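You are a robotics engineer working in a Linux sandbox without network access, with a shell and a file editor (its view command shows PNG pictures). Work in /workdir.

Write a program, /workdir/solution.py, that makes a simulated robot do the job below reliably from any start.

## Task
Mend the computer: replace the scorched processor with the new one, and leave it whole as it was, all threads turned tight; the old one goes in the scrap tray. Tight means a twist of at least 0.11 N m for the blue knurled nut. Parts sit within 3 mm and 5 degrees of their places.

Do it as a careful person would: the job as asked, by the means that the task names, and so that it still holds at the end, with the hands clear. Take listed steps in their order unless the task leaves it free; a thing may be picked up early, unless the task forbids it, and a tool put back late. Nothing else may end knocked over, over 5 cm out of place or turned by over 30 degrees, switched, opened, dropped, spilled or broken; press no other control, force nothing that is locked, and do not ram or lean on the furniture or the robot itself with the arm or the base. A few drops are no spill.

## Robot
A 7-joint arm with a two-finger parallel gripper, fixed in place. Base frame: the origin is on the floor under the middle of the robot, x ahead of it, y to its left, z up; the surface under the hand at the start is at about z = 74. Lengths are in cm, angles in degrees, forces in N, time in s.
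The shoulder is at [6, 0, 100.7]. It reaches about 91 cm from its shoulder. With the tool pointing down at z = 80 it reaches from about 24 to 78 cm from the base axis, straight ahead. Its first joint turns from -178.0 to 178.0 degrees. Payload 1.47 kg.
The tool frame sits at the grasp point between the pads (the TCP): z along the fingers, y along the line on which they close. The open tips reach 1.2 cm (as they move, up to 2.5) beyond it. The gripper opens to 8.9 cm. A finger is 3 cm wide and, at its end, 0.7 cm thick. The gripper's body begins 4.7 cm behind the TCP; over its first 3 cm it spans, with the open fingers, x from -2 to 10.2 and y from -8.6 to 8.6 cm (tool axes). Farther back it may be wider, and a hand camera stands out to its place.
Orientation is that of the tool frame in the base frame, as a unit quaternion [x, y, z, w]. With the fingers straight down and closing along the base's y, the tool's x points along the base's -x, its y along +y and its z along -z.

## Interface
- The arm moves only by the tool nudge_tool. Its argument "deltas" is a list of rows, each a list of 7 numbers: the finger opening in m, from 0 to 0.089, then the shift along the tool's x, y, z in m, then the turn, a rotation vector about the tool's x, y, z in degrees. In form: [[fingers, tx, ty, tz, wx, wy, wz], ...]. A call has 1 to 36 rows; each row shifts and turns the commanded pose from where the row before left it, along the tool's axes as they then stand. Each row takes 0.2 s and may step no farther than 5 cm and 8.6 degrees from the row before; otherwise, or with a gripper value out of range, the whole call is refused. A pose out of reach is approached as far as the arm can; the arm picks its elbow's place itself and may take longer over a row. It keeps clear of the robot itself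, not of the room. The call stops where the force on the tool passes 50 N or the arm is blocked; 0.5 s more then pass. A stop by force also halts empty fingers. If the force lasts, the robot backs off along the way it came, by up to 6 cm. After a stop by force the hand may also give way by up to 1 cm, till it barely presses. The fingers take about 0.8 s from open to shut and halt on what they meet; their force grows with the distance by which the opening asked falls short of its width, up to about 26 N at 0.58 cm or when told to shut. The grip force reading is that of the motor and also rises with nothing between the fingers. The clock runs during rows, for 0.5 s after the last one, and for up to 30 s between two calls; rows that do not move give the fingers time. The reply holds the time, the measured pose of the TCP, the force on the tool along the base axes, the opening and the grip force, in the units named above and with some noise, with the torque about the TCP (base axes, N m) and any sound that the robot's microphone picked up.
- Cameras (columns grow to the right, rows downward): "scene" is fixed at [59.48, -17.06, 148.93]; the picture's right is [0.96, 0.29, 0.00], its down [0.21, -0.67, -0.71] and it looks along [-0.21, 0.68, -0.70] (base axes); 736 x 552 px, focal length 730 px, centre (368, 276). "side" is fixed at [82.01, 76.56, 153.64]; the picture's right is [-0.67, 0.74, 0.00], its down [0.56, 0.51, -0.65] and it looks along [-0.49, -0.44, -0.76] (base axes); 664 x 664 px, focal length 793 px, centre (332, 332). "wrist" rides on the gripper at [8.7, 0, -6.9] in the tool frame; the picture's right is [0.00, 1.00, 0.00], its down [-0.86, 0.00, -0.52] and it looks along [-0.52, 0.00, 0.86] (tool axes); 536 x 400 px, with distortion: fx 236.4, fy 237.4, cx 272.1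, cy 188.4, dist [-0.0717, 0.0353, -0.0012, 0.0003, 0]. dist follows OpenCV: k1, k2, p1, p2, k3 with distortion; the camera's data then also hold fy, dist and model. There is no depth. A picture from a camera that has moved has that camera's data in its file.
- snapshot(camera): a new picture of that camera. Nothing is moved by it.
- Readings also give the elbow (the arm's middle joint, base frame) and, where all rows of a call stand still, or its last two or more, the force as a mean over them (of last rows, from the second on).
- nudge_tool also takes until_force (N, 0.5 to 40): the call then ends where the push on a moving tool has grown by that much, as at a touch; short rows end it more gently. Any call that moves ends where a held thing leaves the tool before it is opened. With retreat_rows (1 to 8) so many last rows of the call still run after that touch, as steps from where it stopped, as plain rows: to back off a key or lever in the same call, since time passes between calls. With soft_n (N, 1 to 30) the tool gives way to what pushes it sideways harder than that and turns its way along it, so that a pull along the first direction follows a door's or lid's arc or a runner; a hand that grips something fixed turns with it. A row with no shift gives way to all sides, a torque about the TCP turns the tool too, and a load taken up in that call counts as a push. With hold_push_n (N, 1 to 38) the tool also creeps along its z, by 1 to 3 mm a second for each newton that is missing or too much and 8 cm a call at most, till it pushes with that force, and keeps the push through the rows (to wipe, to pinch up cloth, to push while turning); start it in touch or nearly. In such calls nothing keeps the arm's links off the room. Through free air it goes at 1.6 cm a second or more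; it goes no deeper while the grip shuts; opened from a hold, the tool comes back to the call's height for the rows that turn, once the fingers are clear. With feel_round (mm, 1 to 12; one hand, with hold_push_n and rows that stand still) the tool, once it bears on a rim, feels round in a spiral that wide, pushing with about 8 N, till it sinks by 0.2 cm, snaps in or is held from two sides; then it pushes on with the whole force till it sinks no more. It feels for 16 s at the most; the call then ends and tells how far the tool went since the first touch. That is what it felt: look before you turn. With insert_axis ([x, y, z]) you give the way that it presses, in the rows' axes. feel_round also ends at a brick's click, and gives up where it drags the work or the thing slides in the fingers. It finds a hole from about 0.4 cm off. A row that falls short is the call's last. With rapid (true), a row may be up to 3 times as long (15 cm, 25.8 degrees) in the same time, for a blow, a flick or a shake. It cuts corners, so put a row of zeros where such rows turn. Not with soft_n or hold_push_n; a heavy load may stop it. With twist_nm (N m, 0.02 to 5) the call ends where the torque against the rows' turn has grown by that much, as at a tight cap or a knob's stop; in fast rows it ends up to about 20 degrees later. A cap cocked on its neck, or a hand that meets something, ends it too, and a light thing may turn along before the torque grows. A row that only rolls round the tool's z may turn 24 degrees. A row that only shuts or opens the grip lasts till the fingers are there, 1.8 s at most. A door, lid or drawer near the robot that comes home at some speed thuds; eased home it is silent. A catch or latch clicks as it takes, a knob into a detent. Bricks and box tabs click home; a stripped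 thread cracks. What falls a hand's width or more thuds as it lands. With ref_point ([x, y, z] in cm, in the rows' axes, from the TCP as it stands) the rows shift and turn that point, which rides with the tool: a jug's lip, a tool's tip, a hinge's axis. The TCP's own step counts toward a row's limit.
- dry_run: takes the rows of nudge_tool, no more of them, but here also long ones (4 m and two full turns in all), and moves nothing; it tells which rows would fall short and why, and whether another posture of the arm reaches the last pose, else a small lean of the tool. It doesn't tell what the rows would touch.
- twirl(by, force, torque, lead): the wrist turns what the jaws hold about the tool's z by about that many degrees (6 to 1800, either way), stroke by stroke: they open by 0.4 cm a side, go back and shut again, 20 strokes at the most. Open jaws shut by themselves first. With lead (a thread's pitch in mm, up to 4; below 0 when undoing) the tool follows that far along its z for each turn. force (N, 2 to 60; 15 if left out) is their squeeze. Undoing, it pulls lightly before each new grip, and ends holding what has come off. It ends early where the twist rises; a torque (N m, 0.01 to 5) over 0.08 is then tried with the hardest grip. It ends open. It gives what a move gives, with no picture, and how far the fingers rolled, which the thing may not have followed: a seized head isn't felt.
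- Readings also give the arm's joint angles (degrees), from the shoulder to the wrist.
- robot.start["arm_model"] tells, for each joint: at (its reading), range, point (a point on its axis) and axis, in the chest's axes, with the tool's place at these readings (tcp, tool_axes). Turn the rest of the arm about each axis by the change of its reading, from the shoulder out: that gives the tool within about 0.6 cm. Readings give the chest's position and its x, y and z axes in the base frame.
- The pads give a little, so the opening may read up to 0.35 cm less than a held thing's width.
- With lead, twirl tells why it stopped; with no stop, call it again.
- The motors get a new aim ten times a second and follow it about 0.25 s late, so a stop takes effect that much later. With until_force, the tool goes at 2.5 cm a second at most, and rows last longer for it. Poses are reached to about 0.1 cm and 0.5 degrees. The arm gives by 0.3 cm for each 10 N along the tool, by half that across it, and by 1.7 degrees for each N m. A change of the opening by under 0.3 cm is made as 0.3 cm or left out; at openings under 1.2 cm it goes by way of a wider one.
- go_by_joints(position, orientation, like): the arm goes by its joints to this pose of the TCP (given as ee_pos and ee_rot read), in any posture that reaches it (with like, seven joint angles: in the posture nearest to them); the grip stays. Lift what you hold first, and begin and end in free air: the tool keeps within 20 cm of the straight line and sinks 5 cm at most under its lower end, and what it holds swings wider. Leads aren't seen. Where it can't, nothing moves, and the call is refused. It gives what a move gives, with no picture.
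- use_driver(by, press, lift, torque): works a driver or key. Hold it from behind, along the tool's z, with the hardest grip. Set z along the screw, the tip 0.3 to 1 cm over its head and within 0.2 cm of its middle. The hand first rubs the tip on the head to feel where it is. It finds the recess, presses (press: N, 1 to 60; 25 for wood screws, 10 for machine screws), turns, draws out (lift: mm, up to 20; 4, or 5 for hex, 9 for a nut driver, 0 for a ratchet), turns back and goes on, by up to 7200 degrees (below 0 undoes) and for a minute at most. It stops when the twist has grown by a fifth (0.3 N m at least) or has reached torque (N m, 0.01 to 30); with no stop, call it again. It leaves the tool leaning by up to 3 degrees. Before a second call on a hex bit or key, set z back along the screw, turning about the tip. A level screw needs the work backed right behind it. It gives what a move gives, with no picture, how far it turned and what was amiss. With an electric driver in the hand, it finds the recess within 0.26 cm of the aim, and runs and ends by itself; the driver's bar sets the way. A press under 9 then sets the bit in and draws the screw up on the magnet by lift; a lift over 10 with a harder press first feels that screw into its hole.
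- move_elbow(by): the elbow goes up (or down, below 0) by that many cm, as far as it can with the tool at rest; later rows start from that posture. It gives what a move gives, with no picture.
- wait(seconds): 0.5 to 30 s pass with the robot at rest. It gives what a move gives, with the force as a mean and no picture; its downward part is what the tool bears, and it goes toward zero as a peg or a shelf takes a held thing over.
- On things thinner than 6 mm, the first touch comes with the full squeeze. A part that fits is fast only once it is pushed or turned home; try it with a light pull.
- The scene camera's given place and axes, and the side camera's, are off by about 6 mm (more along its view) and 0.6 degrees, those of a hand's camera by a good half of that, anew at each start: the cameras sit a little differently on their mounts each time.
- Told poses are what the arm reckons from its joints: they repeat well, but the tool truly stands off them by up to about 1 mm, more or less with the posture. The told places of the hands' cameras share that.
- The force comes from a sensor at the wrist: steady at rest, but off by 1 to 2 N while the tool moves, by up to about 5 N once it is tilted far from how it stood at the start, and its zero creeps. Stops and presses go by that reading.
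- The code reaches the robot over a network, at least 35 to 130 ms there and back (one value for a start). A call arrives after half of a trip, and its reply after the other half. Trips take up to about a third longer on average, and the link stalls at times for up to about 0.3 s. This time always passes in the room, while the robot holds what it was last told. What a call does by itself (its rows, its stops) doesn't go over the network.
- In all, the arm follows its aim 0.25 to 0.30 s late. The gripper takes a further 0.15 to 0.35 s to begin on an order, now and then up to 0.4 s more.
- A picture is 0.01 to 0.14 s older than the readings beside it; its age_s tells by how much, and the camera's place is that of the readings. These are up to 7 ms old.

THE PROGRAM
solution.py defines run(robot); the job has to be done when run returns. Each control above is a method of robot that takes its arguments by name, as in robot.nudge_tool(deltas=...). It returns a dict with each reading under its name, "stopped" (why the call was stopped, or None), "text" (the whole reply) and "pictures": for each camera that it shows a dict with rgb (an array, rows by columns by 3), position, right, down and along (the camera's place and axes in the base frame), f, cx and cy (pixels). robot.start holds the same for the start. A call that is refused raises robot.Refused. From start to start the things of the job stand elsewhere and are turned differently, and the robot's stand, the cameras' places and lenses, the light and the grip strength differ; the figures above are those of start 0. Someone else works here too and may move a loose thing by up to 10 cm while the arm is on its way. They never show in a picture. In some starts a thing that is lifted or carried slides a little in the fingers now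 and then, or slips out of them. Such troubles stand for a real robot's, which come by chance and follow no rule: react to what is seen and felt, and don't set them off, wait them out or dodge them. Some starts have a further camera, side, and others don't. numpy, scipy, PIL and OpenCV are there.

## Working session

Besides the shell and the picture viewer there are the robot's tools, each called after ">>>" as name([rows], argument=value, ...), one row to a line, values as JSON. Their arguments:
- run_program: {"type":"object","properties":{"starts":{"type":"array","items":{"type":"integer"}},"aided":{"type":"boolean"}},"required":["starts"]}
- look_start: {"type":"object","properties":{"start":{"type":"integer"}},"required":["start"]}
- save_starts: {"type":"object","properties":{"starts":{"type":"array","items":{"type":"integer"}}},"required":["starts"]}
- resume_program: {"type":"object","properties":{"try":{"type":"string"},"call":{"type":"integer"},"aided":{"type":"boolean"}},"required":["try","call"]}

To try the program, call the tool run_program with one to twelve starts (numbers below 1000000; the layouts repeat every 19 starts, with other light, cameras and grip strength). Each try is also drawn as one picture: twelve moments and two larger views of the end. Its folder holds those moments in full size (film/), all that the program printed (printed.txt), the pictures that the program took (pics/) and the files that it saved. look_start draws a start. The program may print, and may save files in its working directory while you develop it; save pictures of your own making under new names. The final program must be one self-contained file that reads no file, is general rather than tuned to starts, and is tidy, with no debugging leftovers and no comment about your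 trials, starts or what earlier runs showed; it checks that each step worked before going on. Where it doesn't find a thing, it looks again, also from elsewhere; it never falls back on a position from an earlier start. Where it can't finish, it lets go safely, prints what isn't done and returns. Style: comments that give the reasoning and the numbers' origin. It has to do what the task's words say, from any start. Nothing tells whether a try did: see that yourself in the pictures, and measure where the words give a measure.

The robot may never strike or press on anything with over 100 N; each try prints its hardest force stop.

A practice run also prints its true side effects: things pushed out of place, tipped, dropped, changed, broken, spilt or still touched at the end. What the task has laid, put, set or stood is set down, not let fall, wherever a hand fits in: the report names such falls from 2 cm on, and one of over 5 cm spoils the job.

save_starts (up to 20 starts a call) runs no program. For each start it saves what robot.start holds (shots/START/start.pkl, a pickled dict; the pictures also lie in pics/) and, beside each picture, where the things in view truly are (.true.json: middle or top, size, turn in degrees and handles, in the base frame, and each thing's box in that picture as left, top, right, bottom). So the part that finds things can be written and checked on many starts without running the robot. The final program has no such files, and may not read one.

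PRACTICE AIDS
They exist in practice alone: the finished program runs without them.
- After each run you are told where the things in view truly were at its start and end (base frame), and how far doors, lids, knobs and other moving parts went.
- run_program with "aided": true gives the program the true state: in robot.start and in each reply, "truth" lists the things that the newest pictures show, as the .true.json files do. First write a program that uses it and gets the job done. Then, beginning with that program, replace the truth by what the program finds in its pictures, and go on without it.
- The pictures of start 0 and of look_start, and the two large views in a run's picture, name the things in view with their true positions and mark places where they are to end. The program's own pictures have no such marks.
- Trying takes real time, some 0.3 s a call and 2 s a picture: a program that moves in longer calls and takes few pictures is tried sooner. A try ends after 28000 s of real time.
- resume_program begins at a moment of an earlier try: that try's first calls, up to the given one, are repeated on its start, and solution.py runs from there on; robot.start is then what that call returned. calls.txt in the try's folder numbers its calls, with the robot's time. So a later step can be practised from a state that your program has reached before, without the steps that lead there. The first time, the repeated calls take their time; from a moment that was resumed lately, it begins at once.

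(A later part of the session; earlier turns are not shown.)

View /workdir/v/a.png

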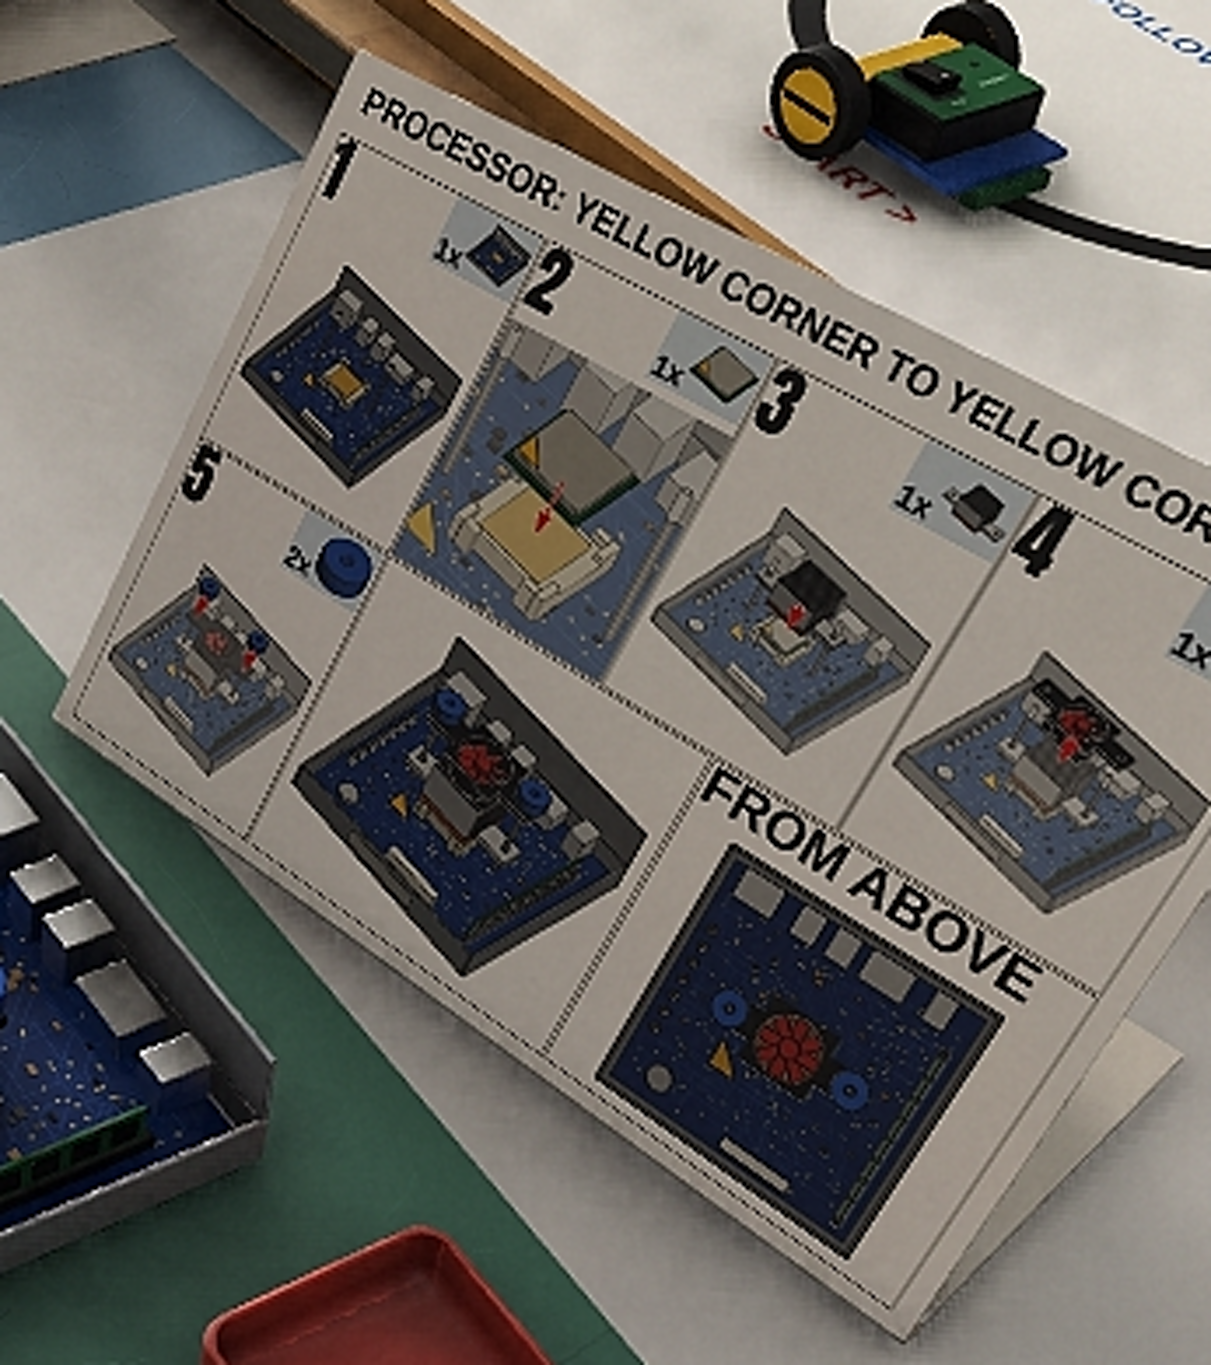

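View /workdir/v/b.png

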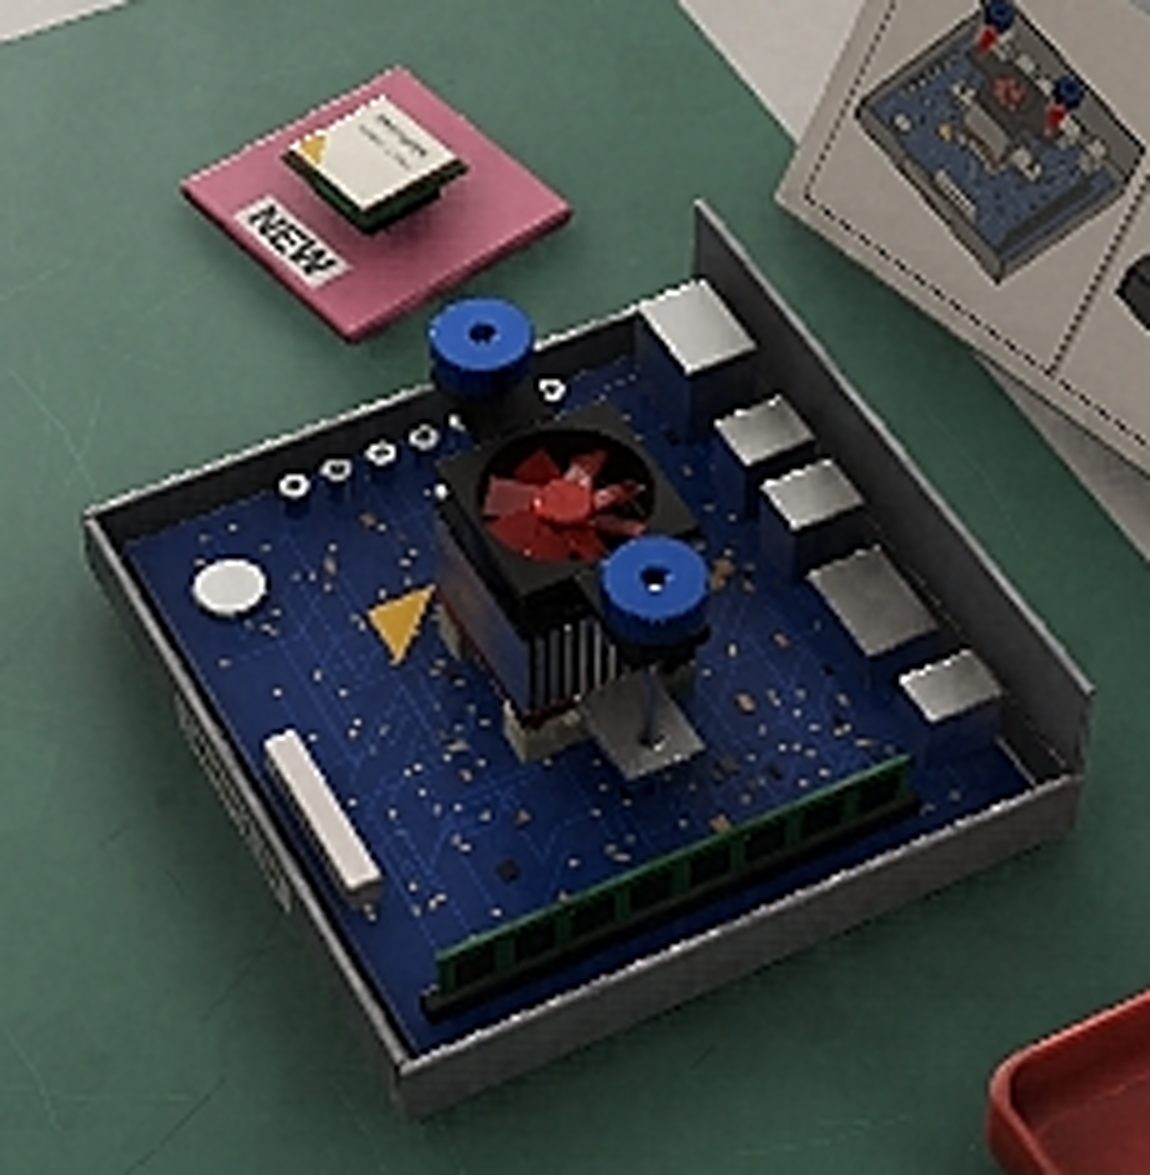

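View /workdir/v/c.png

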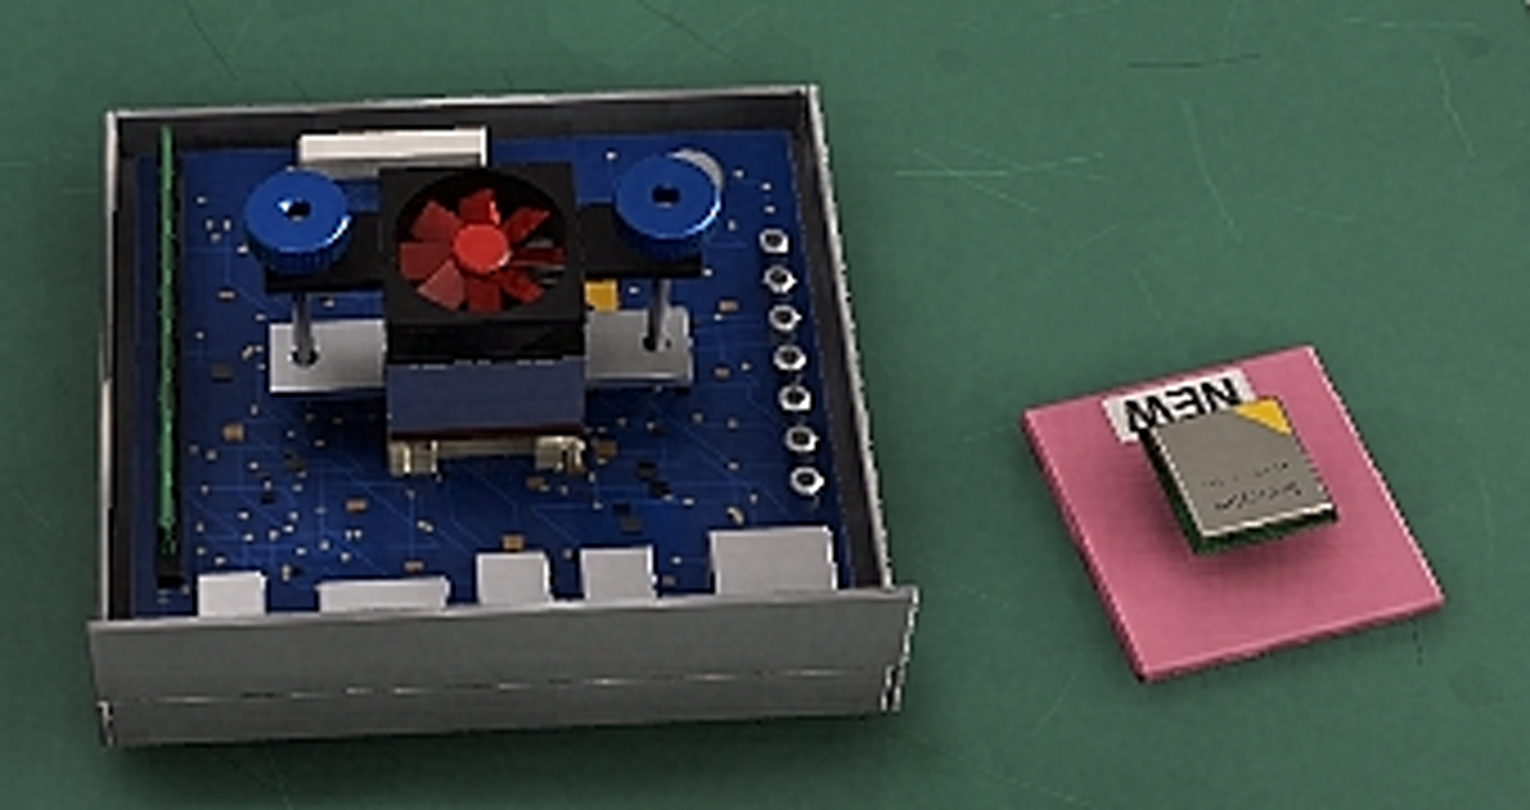

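```bash
cd /workdir && python3 -c "
import cv2, numpy as np
for cam in ['scene','side','wrist']:
  ims=[]
  for s in range(19):
    im=cv2.imread(f'shots/{s}/pics/000_{cam}.png')
    im=cv2.resize(im,(640,480)) if cam!='side' else cv2.resize(im,(560,560))
    cv2.putText(im,str(s),(10,30),0,1,(0,255,255),2)
    ims.append(im)
  ims+= [ims[0]*0]*2
  for k in range(0,19,9):
    g=(ims[k:k+9]+[ims[0]*0]*9)[:9]
    cv2.imwrite(f'v/{cam}{k}.png',np.vstack([np.hstack(g[i:i+3]) for i in (0,3,6)]))
"
```

```text
(no output)
```

View /workdir/v/scene0.png

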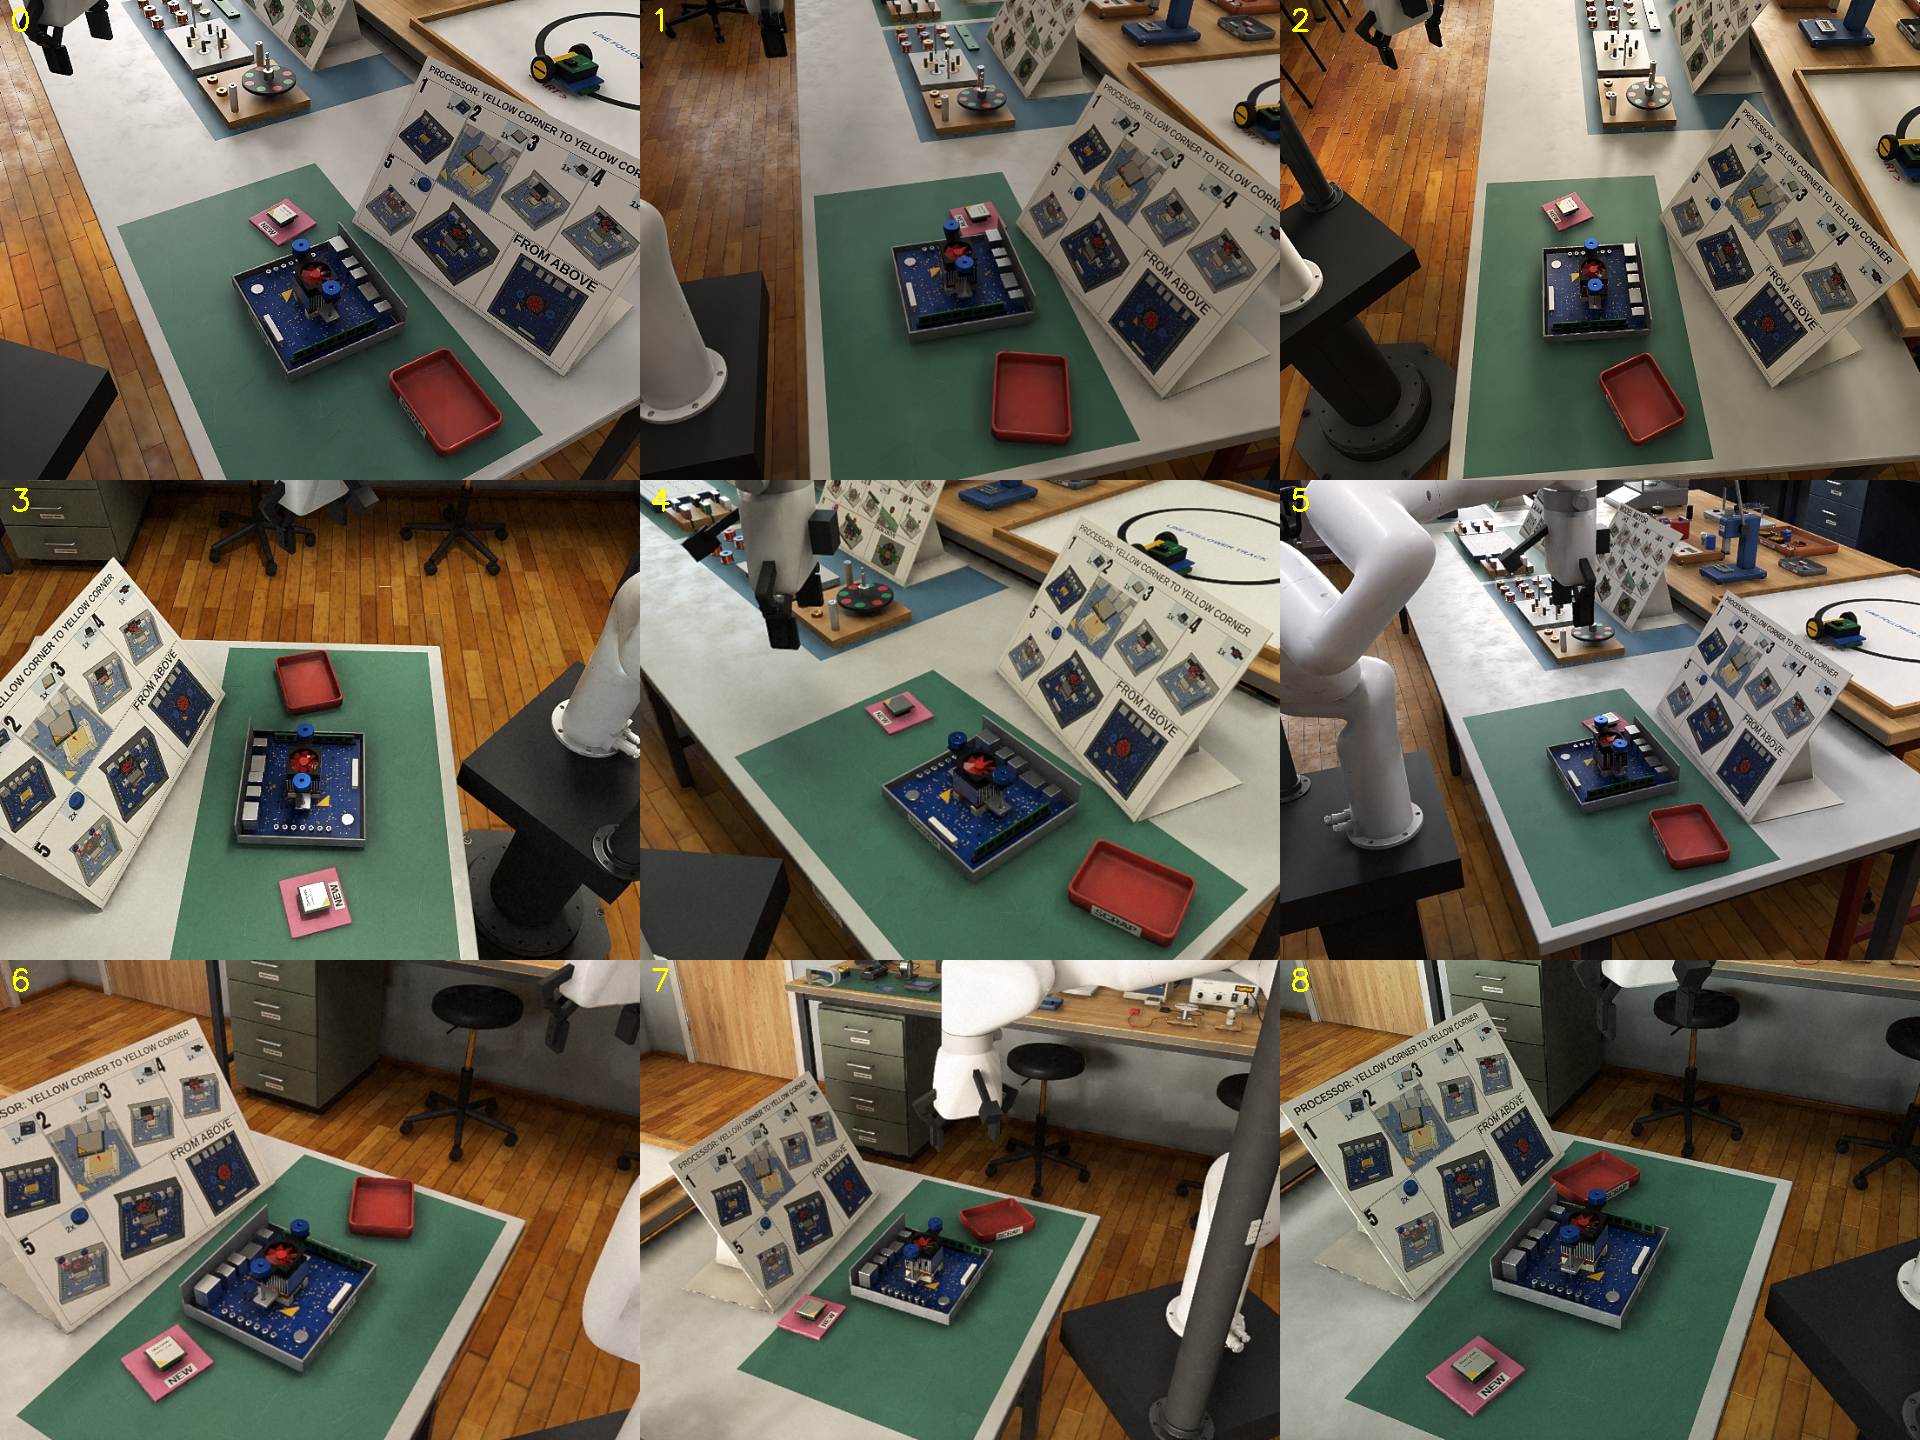

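View /workdir/v/scene9.png

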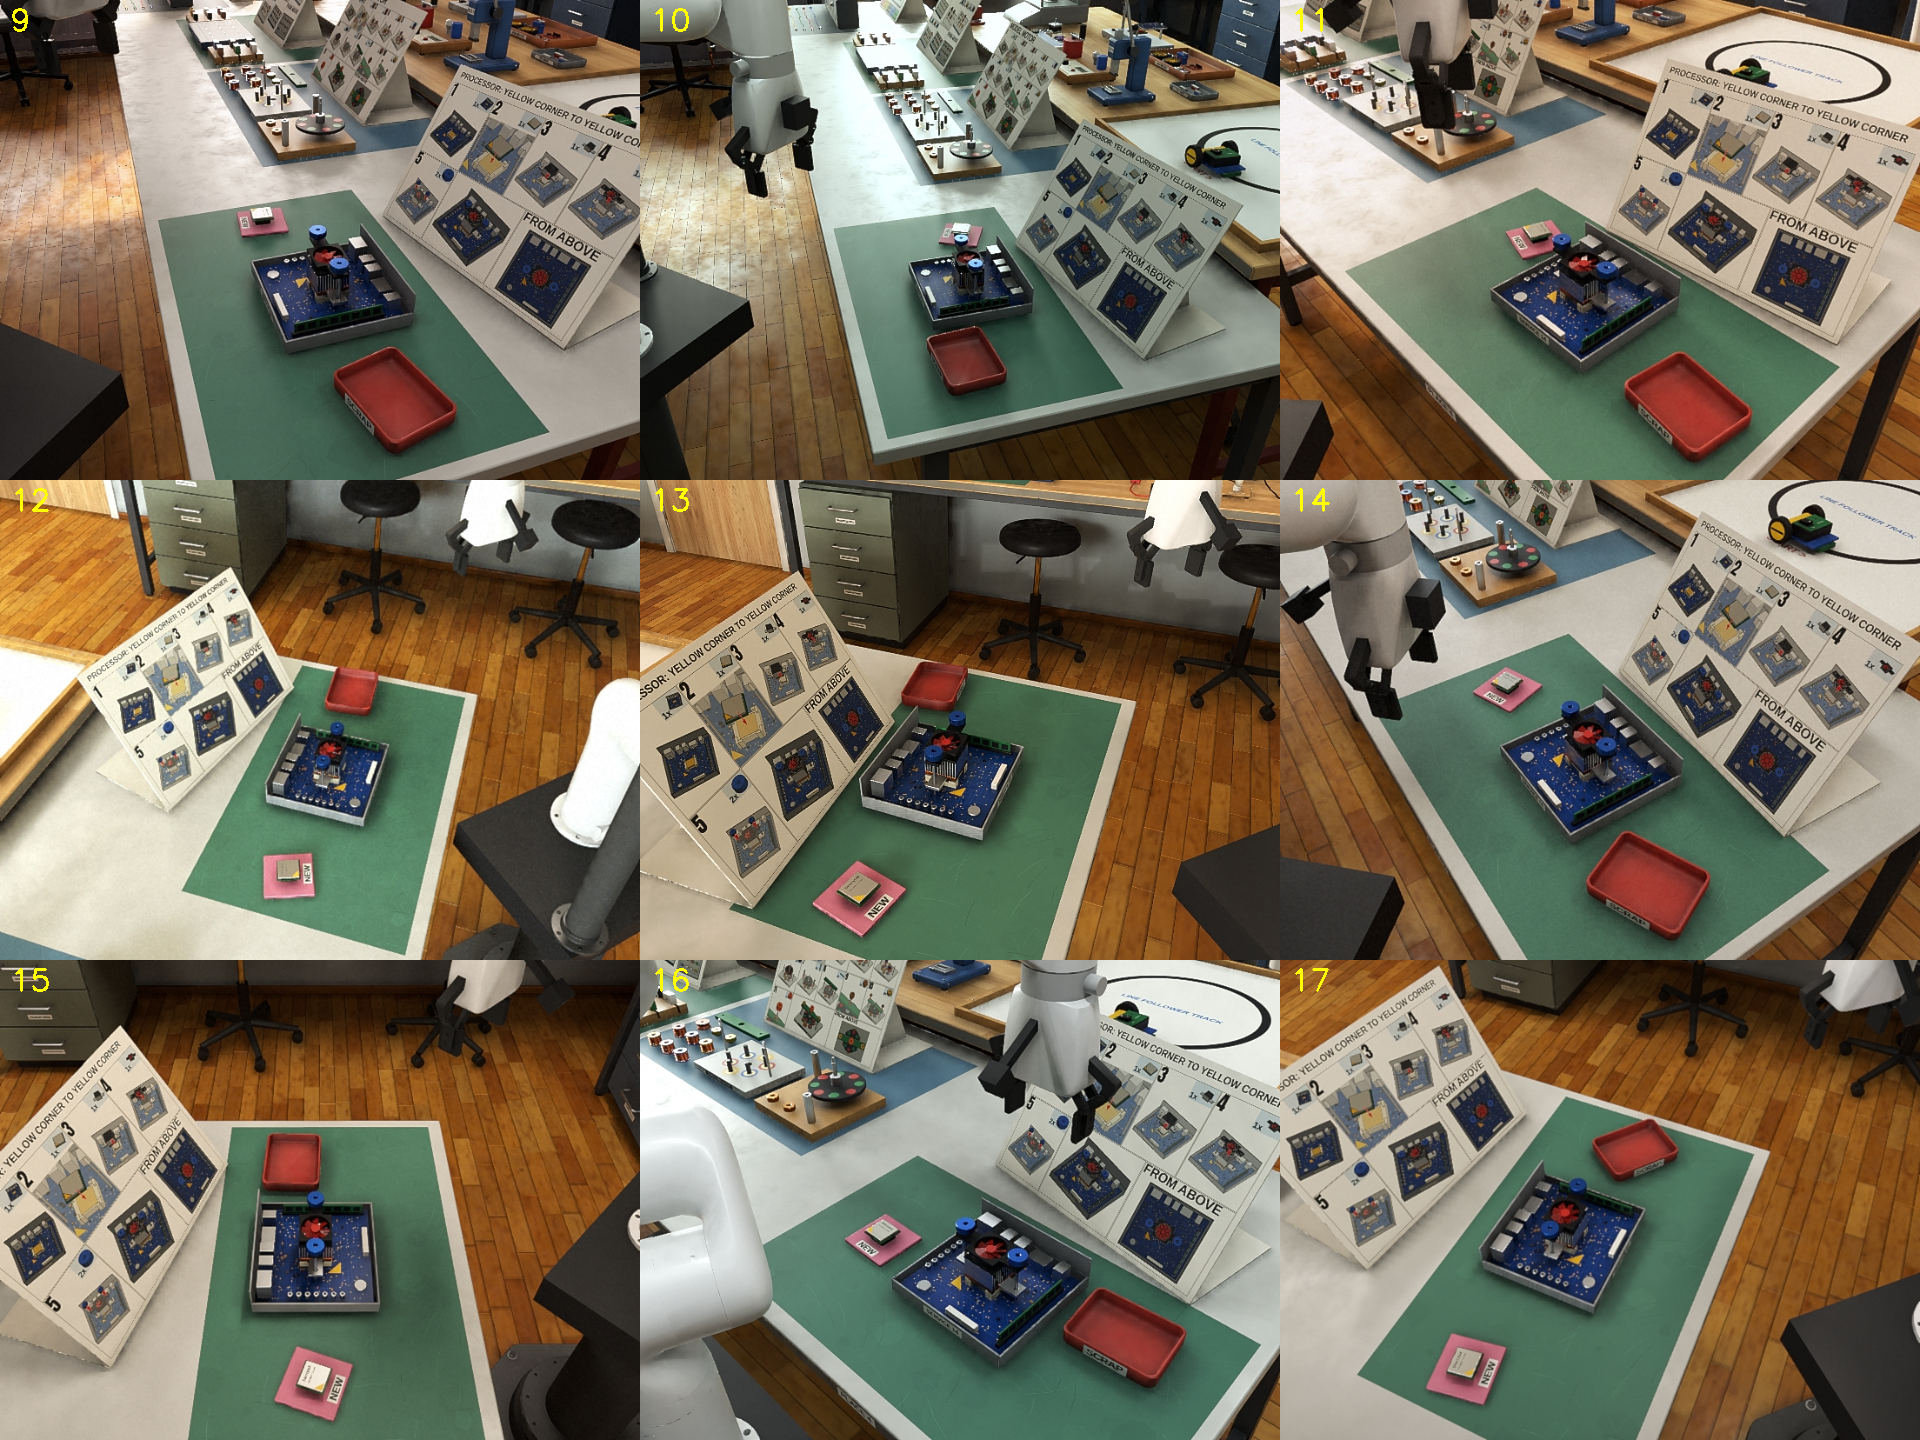

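```bash
mkdir -p /workdir/dev && cd /workdir && cat > dev/lib0.py <<'EOF'
import numpy as np, cv2, pickle, json
from scipy.spatial.transform import Rotation as Rot

def down(psi):
    c, s = np.cos(np.radians(psi)), np.sin(np.radians(psi))
    return np.array([[c, s, 0], [s, -c, 0], [0, 0, -1.0]])

class Arm:
    def __init__(self, robot):
        self.robot = robot
        self.r = robot.start
        self.grip = self.r['grip_width']
        self.shots = []
    @property
    def p(self): return np.array(self.r['ee_pos'], float)
    @property
    def R(self): return Rot.from_quat(self.r['ee_rot']).as_matrix()
    def show(self, tag=''):
        r = self.r
        R=self.R
        print(tag, 't', r['time_s'], 'p', r['ee_pos'], 'psi %.2f'%np.degrees(np.arctan2(R[1,0],R[0,0])), 'tilt',np.round(np.degrees(R[:2,2]),2), 'F', r['ft_force'], 'T', r['wrist_torque'], 'w', r['grip_width'], 'g', r['grasp_force'], 'j', r['joint angles'], 'stop', r['stopped'], list(r.get('pictures',{})))
    def rows(self, p, R, grip, step=4.0, turn=7.0):
        p0, R0 = self.p, self.R
        rv = Rot.from_matrix(R0.T @ R).as_rotvec()
        n = int(max(1, np.ceil(np.linalg.norm(p - p0) / step), np.ceil(np.degrees(np.linalg.norm(rv)) / turn)))
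        rows = []; Rk = R0
        for k in range(n):
            d = Rk.T @ (p - p0) / n / 100
            rows.append([grip / 100, *d, *np.degrees(rv / n)])
            Rk = Rk @ Rot.from_rotvec(rv / n).as_matrix()
        return [[float(x) for x in r] for r in rows]
    def move(self, p, R=None, grip=None, step=4.0, turn=7.0, hold=0, **kw):
        if grip is not None: self.grip = min(grip, 8.9)
        R = self.R if R is None else (down(R) if np.isscalar(R) else R)
        rows = self.rows(np.array(p, float), R, self.grip, step, turn) + [[self.grip/100,0,0,0,0,0,0]]*hold
        for k in range(0, len(rows), 36):
            self.r = self.robot.nudge_tool(deltas=rows[k:k+36], **kw)
        return self.r
    def fingers(self, w, n=1):
        self.grip = w
        self.r = self.robot.nudge_tool(deltas=[[w/100,0,0,0,0,0,0]]*n)
        return self.r
    def snap(self, cam='wrist', tag=''):
        self.r = self.robot.snapshot(camera=cam)
        self.shots.append(dict(tag=tag, cam=cam, pic=self.r['pictures'][cam], p=self.p, R=self.R, w=self.r['grip_width'], truth=self.r.get('truth')))
        return self.r['pictures'][cam]
    def dump(self):
        pickle.dump(self.shots, open('shots.pkl', 'wb'))

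def things(r, name):
    t = r['truth']
    if isinstance(t, dict): t = t['things']
    return [x for x in t if x['name'] == name]
EOF
cat > dev/e1.py <<'EOF'
def run(robot):
    a = Arm(robot)
    print(robot.start['truth'])
    fan = things(robot.start, 'processor fan')[0]
    c = np.array(fan['centre']); yaw = fan['yaw']
    u = np.array([np.cos(np.radians(yaw)), np.sin(np.radians(yaw)), 0]); v = np.cross([0,0,1], u)
    def P(x, y, z): return np.array([c[0], c[1], z]) + x*u + y*v
    psi = yaw + 180
    a.move(P(0,0,100), psi); a.show('m'); print(a.r['text']); print(a.r.keys())
    a.snap(); print(a.r['text'])
    a.move(P(0,0,100), psi); a.show('again')
    a.move(P(0,0,100), psi); a.show('again')
    a.fingers(8.9,3); a.show('zero')
    a.move(P(0,0,92), psi); a.show('m'); a.snap(); a.snap('side'); a.snap('scene')
    a.move(P(-4.6,0,87), psi); a.show('m'); a.snap()
    for w in (7,5,4,2.6,1.5,0):
        a.fingers(w); a.show('w'); a.snap()
    a.fingers(8.9)
    a.move(P(0,0,88), psi-45); a.show('m'); a.snap()
    a.move(P(0,0,88), psi-90); a.show('m'); a.snap(); a.snap('side'); a.snap('scene')
    a.move(P(0,0,88), psi-180); a.show('m'); a.snap()
    a.move(P(0,0,88), psi); a.show('m'); 
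    a.move(P(0,0,88), psi+70); a.show('m'); a.snap()
    a.dump()
EOF
cat dev/lib0.py dev/e1.py > solution.py
```

```text
(no output)
```

>>> run_program(starts=[0], aided=true)

```text
start 0: the program crashed; ended at 3 s after 2 calls; force stops 0; side effects: none; picture: runs/002_start0/film.png
truly, at the start (base frame, cm): new processor middle [29.5, 57.1, 76.1], turned -33.0 degrees; finned cooling block middle [40.7, 40.7, 78.7], turned -45.0 degrees; processor fan middle [40.7, 40.7, 81.3], turned -45.0 degrees; blue knurled nut middle [37.4, 43.9, 83.0], turned -45.0 degrees; blue knurled nut middle [43.9, 37.4, 83.0], turned -45.0 degrees; scrap tray top [61.8, 30.0, 74.4], turned -45.0 degrees; processor carrier middle [29.5, 57.1, 74.9], turned -33.0 degrees
truly, at the end (base frame, cm): new processor middle [29.5, 57.1, 76.1], turned -33.0 degrees; finned cooling block middle [40.7, 40.7, 78.7], turned -45.0 degrees; processor fan middle [40.7, 40.7, 81.3], turned -45.0 degrees; blue knurled nut middle [37.4, 43.9, 83.0], turned -45.0 degrees; blue knurled nut middle [43.9, 37.4, 83.0], turned -45.0 degrees; scrap tray top [61.8, 30.0, 74.4], turned -45.0 degrees; open computer case middle [40.7, 40.7, 78.6], turned -45.0 degrees; processor carrier middle [29.5, 57.1, 74.9], turned -33.0 degrees; computer leaflet middle [63.9, 58.1, 87.3], turned -31.0 degrees; scrap tray middle [61.8, 30.0, 75.2], turned -45.0 degrees
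or', 'centre': [29.5, 57.1, 76.1], 'size': [4.0, 4.0, 0.6], 'yaw': -33.0, 'tilt': 0, 'foot_top_z': [75.8, 76.3]}, {'name': 'finned cooling block', 'centre': [40.7, 40.7, 78.7], 'size': [11.0, 5.0, 3.4], 'yaw': -45.0, 'tilt': 0, 'foot_top_z': [77.0, 80.4]}, {'name': 'processor fan', 'centre': [40.7, 40.7, 81.3], 'size': [11.0, 5.0, 1.8], 'yaw': -45.0, 'tilt': 0, 'foot_top_z': [80.4, 82.2]}, {'name': 'blue knurled nut', 'centre': [37.4, 43.9, 83.0], 'size': [2.6, 2.6, 1.5], 'yaw': -45.0, 'tilt': 0, 'foot_top_z': [82.3, 83.8]}, {'name': 'blue knurled nut', 'centre': [43.9, 37.4, 83.0], 'size': [2.6, 2.6, 1.5], 'yaw': -45.0, 'tilt': 0, 'foot_top_z': [82.3, 83.8]}, {'name': 'scrap tray', 'top': [61.8, 30.0, 74.4], 'size': [11.4, 8.4], 'yaw': -45.0}, {'name': 'processor carrier', 'centre': [29.5, 57.1, 74.9], 'size': [8.5, 8.5, 1.8], 'yaw': -33.0, 'tilt': 0, 'foot_top_z': [74.0, 75.8]}]
m t 2.5 p [40.68, 40.68, 99.95] psi 134.82 tilt [ 0.06 -0.15] F [0.1, 0.1, 0.2] T [-0.01, 0.01, 0.0] w 8.89 g 0.0 j [63.6, 11.9, -15.6, 97.3, 3.3, 71.4, -87.6] stop None []
time_s: 2.5
ee_pos: [40.68, 40.68, 99.95]
ee_rot: [0.384, 0.923, -0.001, 0.001]
ft_force: [0.1, 0.1, 0.2]
wrist_torque: [-0.01, 0.01, 0.0]
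grip_width: 8.89
grasp_force: 0.0
joint angles: [63.6, 11.9, -15.6, 97.3, 3.3, 71.4, -87.6]
elbow: [12.21, 9.19, 128.29]
joints allow a turn about the tool's z of: [270.0, -90.0]
chest position: [0.01, 0.0, 100.69]
chest axes: [[1.0, -0.0001, 0.0], [0.0001, 1.0, 0.0], [0.0, 0.0, 1.0]]
dict_keys(['stopped', 'text', 'time_s', 'ee_pos', 'ee_rot', 'ft_force', 'wrist_torque', 'grip_width', 'grasp_force', 'joint angles', 'elbow', "joints allow a turn about the tool's z of", 'chest position', 'chest axes', 'truth', 'pictures'])
Traceback (most recent call last):
  File "solution.py", line 63, in run
    a.snap(); print(a.r['text'])
    ~~~~~~^^
  File "solution.py", line 45, in snap
    self.shots.append(dict(tag=tag, cam=cam, pic=self.r['pictures'][cam], p=self.p, R=self.R, w=self.r['grip_width'], truth=self.r.get('truth')))
                                                                            ^^^^^^
  File "solution.py", line 15, in p
    def p(self): return np.array(self.r['ee_pos'], float)
                                 ~~~~~~^^^^^^^^^^
KeyError: 'ee_pos'
```

```bash
cd /workdir && python3 - <<'EOF'
s=open('dev/lib0.py').read()
s=s.replace("""        self.r = self.robot.snapshot(camera=cam)
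        self.shots.append(dict(tag=tag, cam=cam, pic=self.r['pictures'][cam], p=self.p, R=self.R, w=self.r['grip_width'], truth=self.r.get('truth')))
        return self.r['pictures'][cam]""","""        s = self.s = self.robot.snapshot(camera=cam)
        self.shots.append(dict(tag=tag, cam=cam, pic=s['pictures'][cam], p=self.p, R=self.R, w=self.r['grip_width'], truth=s.get('truth')))
        return s['pictures'][cam]""")
open('dev/lib0.py','w').write(s)
s=open('dev/e1.py').read()
s=s.replace("a.snap(); print(a.r['text'])","a.snap(); print(a.s['text'], a.s.keys())").replace("    print(robot.start['truth'])\n","").replace("print(a.r['text']); print(a.r.keys())","")
open('dev/e1.py','w').write(s)
EOF
cat dev/lib0.py dev/e1.py > solution.py
```

```text
(no output)
```

>>> run_program(starts=[0], aided=true)

```text
start 0: the program ran to its end; ended at 31 s after 35 calls; force stops 0; side effects: none; picture: runs/003_start0/film.png
truly, at the start (base frame, cm): new processor middle [29.5, 57.1, 76.1], turned -33.0 degrees; finned cooling block middle [40.7, 40.7, 78.7], turned -45.0 degrees; processor fan middle [40.7, 40.7, 81.3], turned -45.0 degrees; blue knurled nut middle [37.4, 43.9, 83.0], turned -45.0 degrees; blue knurled nut middle [43.9, 37.4, 83.0], turned -45.0 degrees; scrap tray top [61.8, 30.0, 74.4], turned -45.0 degrees; processor carrier middle [29.5, 57.1, 74.9], turned -33.0 degrees
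truly, at the end (base frame, cm): new processor middle [29.5, 57.1, 76.1], turned -33.0 degrees; finned cooling block middle [40.7, 40.7, 78.7], turned -45.0 degrees; processor fan middle [40.7, 40.7, 81.3], turned -45.0 degrees; blue knurled nut middle [37.4, 43.9, 83.0], turned -45.0 degrees; blue knurled nut middle [43.9, 37.4, 83.0], turned -45.0 degrees; scrap tray top [61.8, 30.0, 74.4], turned -45.0 degrees; open computer case middle [40.7, 40.7, 78.6], turned -45.0 degrees; processor carrier middle [29.5, 57.1, 74.9], turned -33.0 degrees; scrap tray middle [61.8, 30.0, 75.2], turned -45.0 degrees; computer leaflet middle [63.9, 58.1, 87.3], turned -31.0 degrees
, 11.7, -15.5, 97.6, 3.0, 71.1, -87.4] stop None []
zero t 5.5 p [40.68, 40.69, 99.95] psi 134.87 tilt [ 0.32 -0.13] F [0.0, -0.3, 0.2] T [0.05, 0.0, 0.01] w 8.89 g 0.1 j [63.7, 11.7, -15.5, 97.6, 3.0, 71.1, -87.4] stop None []
m t 6.6 p [40.68, 40.76, 92.1] psi 135.48 tilt [0.02 0.36] F [0.3, -0.2, 0.1] T [0.05, 0.05, 0.01] w 8.89 g 0.1 j [66.5, 15.3, -18.7, 106.4, 5.9, 58.9, -90.0] stop None []
m t 7.8 p [37.48, 43.9, 87.0] psi 134.97 tilt [-0.18 -0.42] F [0.4, -0.2, 0.3] T [0.03, 0.06, 0.01] w 8.89 g 0.2 j [68.7, 20.2, -15.8, 108.1, 6.7, 52.9, -85.1] stop None []
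w t 9.2 p [37.4, 43.89, 86.92] psi 134.97 tilt [-0.18 -0.42] F [0.5, -0.4, 0.2] T [0.06, 0.09, 0.01] w 6.99 g 0.2 j [68.7, 20.2, -15.8, 108.2, 6.8, 52.8, -85.2] stop None []
w t 10.7 p [37.4, 43.9, 86.92] psi 134.97 tilt [-0.18 -0.42] F [0.3, -0.6, 0.2] T [0.09, 0.05, 0.01] w 5.02 g 0.0 j [68.7, 20.2, -15.8, 108.2, 6.8, 52.8, -85.2] stop None []
w t 11.8 p [37.4, 43.9, 86.92] psi 134.97 tilt [-0.18 -0.42] F [0.5, -0.5, 0.2] T [0.08, 0.07, 0.01] w 3.99 g 0.1 j [68.7, 20.2, -15.8, 108.2, 6.8, 52.8, -85.2] stop None []
w t 13.1 p [37.4, 43.9, 86.92] psi 134.97 tilt [-0.18 -0.42] F [0.3, -0.3, 0.3] T [0.05, 0.05, 0.01] w 2.58 g 0.1 j [68.7, 20.2, -15.8, 108.2, 6.8, 52.8, -85.2] stop None []
w t 14.4 p [37.4, 43.9, 86.92] psi 134.97 tilt [-0.18 -0.42] F [0.4, -0.3, 0.1] T [0.05, 0.07, 0.01] w 1.48 g 0.1 j [68.7, 20.2, -15.8, 108.2, 6.8, 52.8, -85.2] stop None []
w t 15.9 p [37.4, 43.9, 86.92] psi 134.97 tilt [-0.18 -0.42] F [0.5, -0.4, 0.1] T [0.06, 0.08, 0.01] w 0.0 g 21.3 j [68.7, 20.2, -15.8, 108.2, 6.8, 52.8, -85.2] stop None []
m t 19.8 p [40.75, 40.68, 87.97] psi 89.84 tilt [-0.08  0.24] F [0.4, -0.4, 0.2] T [0.05, 0.06, 0.0] w 8.89 g 0.0 j [72.1, 19.1, -24.8, 109.4, 10.2, 53.4, -47.4] stop None []
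m t 21.9 p [40.65, 40.72, 87.98] psi 44.92 tilt [ 0.04 -0.11] F [0.4, 0.0, 0.6] T [0.0, 0.07, 0.01] w 8.89 g 0.0 j [79.0, 20.5, -32.4, 109.1, 13.2, 54.1, -4.4] stop None []
m t 25.4 p [40.64, 40.72, 87.94] psi -45.13 tilt [0.04 0.11] F [0.0, -0.2, 0.2] T [0.03, 0.01, 0.01] w 8.89 g 0.0 j [90.5, 24.1, -45.8, 108.9, 20.8, 55.5, 80.3] stop None []
m t 30.1 p [40.61, 40.74, 88.01] psi -170.13 tilt [ 0.35 -0.08] F [0.0, -0.1, 0.2] T [0.01, -0.01, 0.02] w 8.89 g 0.0 j [108.0, 93.2, -109.7, 103.1, 88.6, 109.6, 175.3] stop None []
m t 31.3 p [40.74, 40.6, 87.91] psi -155.18 tilt [-0.17 -0.27] F [0.5, -0.3, 0.3] T [0.04, 0.08, 0.0] w 8.89 g 0.1 j [107.6, 92.8, -109.4, 102.8, 88.3, 109.7, 160.2] stop None []
```

```bash
cd /workdir && head -12 runs/003_start0/printed.txt; ls runs/003_start0 runs/003_start0/pics; cat > dev/sheet.py <<'EOF'
import sys, cv2, numpy as np, glob
def sheet(ims, cols, out, scale=1.0, labels=None):
    ims=[cv2.resize(i,None,fx=scale,fy=scale,interpolation=cv2.INTER_CUBIC if scale>1 else cv2.INTER_AREA) for i in ims]
    h=max(i.shape[0] for i in ims); w=max(i.shape[1] for i in ims)
    rows=(len(ims)+cols-1)//cols
    S=np.zeros((rows*h,cols*w,3),np.uint8)
    for k,i in enumerate(ims):
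        S[k//cols*h:k//cols*h+i.shape[0],k%cols*w:k%cols*w+i.shape[1]]=i
        cv2.putText(S,str(labels[k] if labels else k),(k%cols*w+4,k//cols*h+18),0,0.6,(0,255,255),2)
    cv2.imwrite(out,S)
if __name__=='__main__':
    cols=int(sys.argv[1]); scale=float(sys.argv[2]); fs=sys.argv[3:]
    sheet([cv2.imread(f) for f in fs],cols,'/workdir/v/s.png',scale,[f.split('/')[-1][:3] for f in fs])
EOF
python3 dev/sheet.py 3 1.2 $(ls runs/003_start0/pics/*wrist.png | sed -n '2,4p;7p;10,14p')
```

```text
m t 2.4 p [40.73, 40.68, 100.07] psi 134.97 tilt [ 0.17 -0.19] F [0.1, -0.1, 0.1] T [0.01, 0.01, 0.0] w 8.89 g 0.0 j [63.6, 11.9, -15.6, 97.2, 3.1, 71.4, -87.5] stop None []
taken dict_keys(['stopped', 'text', 'taken', 'truth', 'pictures'])
again t 3.5 p [40.7, 40.7, 99.97] psi 134.87 tilt [-0.42  0.18] F [-0.1, -0.2, 0.2] T [0.02, -0.02, 0.0] w 8.89 g 0.2 j [63.4, 11.9, -15.6, 97.3, 3.7, 71.3, -88.0] stop None []
again t 4.3 p [40.67, 40.7, 99.96] psi 134.87 tilt [ 0.32 -0.13] F [0.0, -0.1, -0.1] T [0.02, 0.01, 0.01] w 8.89 g 0.0 j [63.7, 11.7, -15.5, 97.6, 3.0, 71.1, -87.4] stop None []
zero t 5.5 p [40.68, 40.69, 99.95] psi 134.87 tilt [ 0.32 -0.13] F [0.0, -0.3, 0.2] T [0.05, 0.0, 0.01] w 8.89 g 0.1 j [63.7, 11.7, -15.5, 97.6, 3.0, 71.1, -87.4] stop None []
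m t 6.6 p [40.68, 40.76, 92.1] psi 135.48 tilt [0.02 0.36] F [0.3, -0.2, 0.1] T [0.05, 0.05, 0.01] w 8.89 g 0.1 j [66.5, 15.3, -18.7, 106.4, 5.9, 58.9, -90.0] stop None []
m t 7.8 p [37.48, 43.9, 87.0] psi 134.97 tilt [-0.18 -0.42] F [0.4, -0.2, 0.3] T [0.03, 0.06, 0.01] w 8.89 g 0.2 j [68.7, 20.2, -15.8, 108.1, 6.7, 52.9, -85.1] stop None []
w t 9.2 p [37.4, 43.89, 86.92] psi 134.97 tilt [-0.18 -0.42] F [0.5, -0.4, 0.2] T [0.06, 0.09, 0.01] w 6.99 g 0.2 j [68.7, 20.2, -15.8, 108.2, 6.8, 52.8, -85.2] stop None []
w t 10.7 p [37.4, 43.9, 86.92] psi 134.97 tilt [-0.18 -0.42] F [0.3, -0.6, 0.2] T [0.09, 0.05, 0.01] w 5.02 g 0.0 j [68.7, 20.2, -15.8, 108.2, 6.8, 52.8, -85.2] stop None []
w t 11.8 p [37.4, 43.9, 86.92] psi 134.97 tilt [-0.18 -0.42] F [0.5, -0.5, 0.2] T [0.08, 0.07, 0.01] w 3.99 g 0.1 j [68.7, 20.2, -15.8, 108.2, 6.8, 52.8, -85.2] stop None []
w t 13.1 p [37.4, 43.9, 86.92] psi 134.97 tilt [-0.18 -0.42] F [0.3, -0.3, 0.3] T [0.05, 0.05, 0.01] w 2.58 g 0.1 j [68.7, 20.2, -15.8, 108.2, 6.8, 52.8, -85.2] stop None []
w t 14.4 p [37.4, 43.9, 86.92] psi 134.97 tilt [-0.18 -0.42] F [0.4, -0.3, 0.1] T [0.05, 0.07, 0.01] w 1.48 g 0.1 j [68.7, 20.2, -15.8, 108.2, 6.8, 52.8, -85.2] stop None []
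runs/003_start0:
calls.txt
film
film.png
pics
printed.txt
shots.pkl
solution.py

runs/003_start0/pics:
000_scene.json
000_scene.png
000_side.json
000_side.png
000_wrist.json
000_wrist.png
002_wrist.json
002_wrist.png
008_wrist.json
008_wrist.png
009_side.json
009_side.png
010_scene.json
010_scene.png
012_wrist.json
012_wrist.png
014_wrist.json
014_wrist.png
016_wrist.json
016_wrist.png
018_wrist.json
018_wrist.png
021_wrist.json
021_wrist.png
023_wrist.json
023_wrist.png
025_wrist.json
025_wrist.png
029_wrist.json
029_wrist.png
031_wrist.json
031_wrist.png
032_side.json
032_side.png
033_scene.json
033_scene.png
035_wrist.json
035_wrist.png
039_wrist.json
039_wrist.png
```

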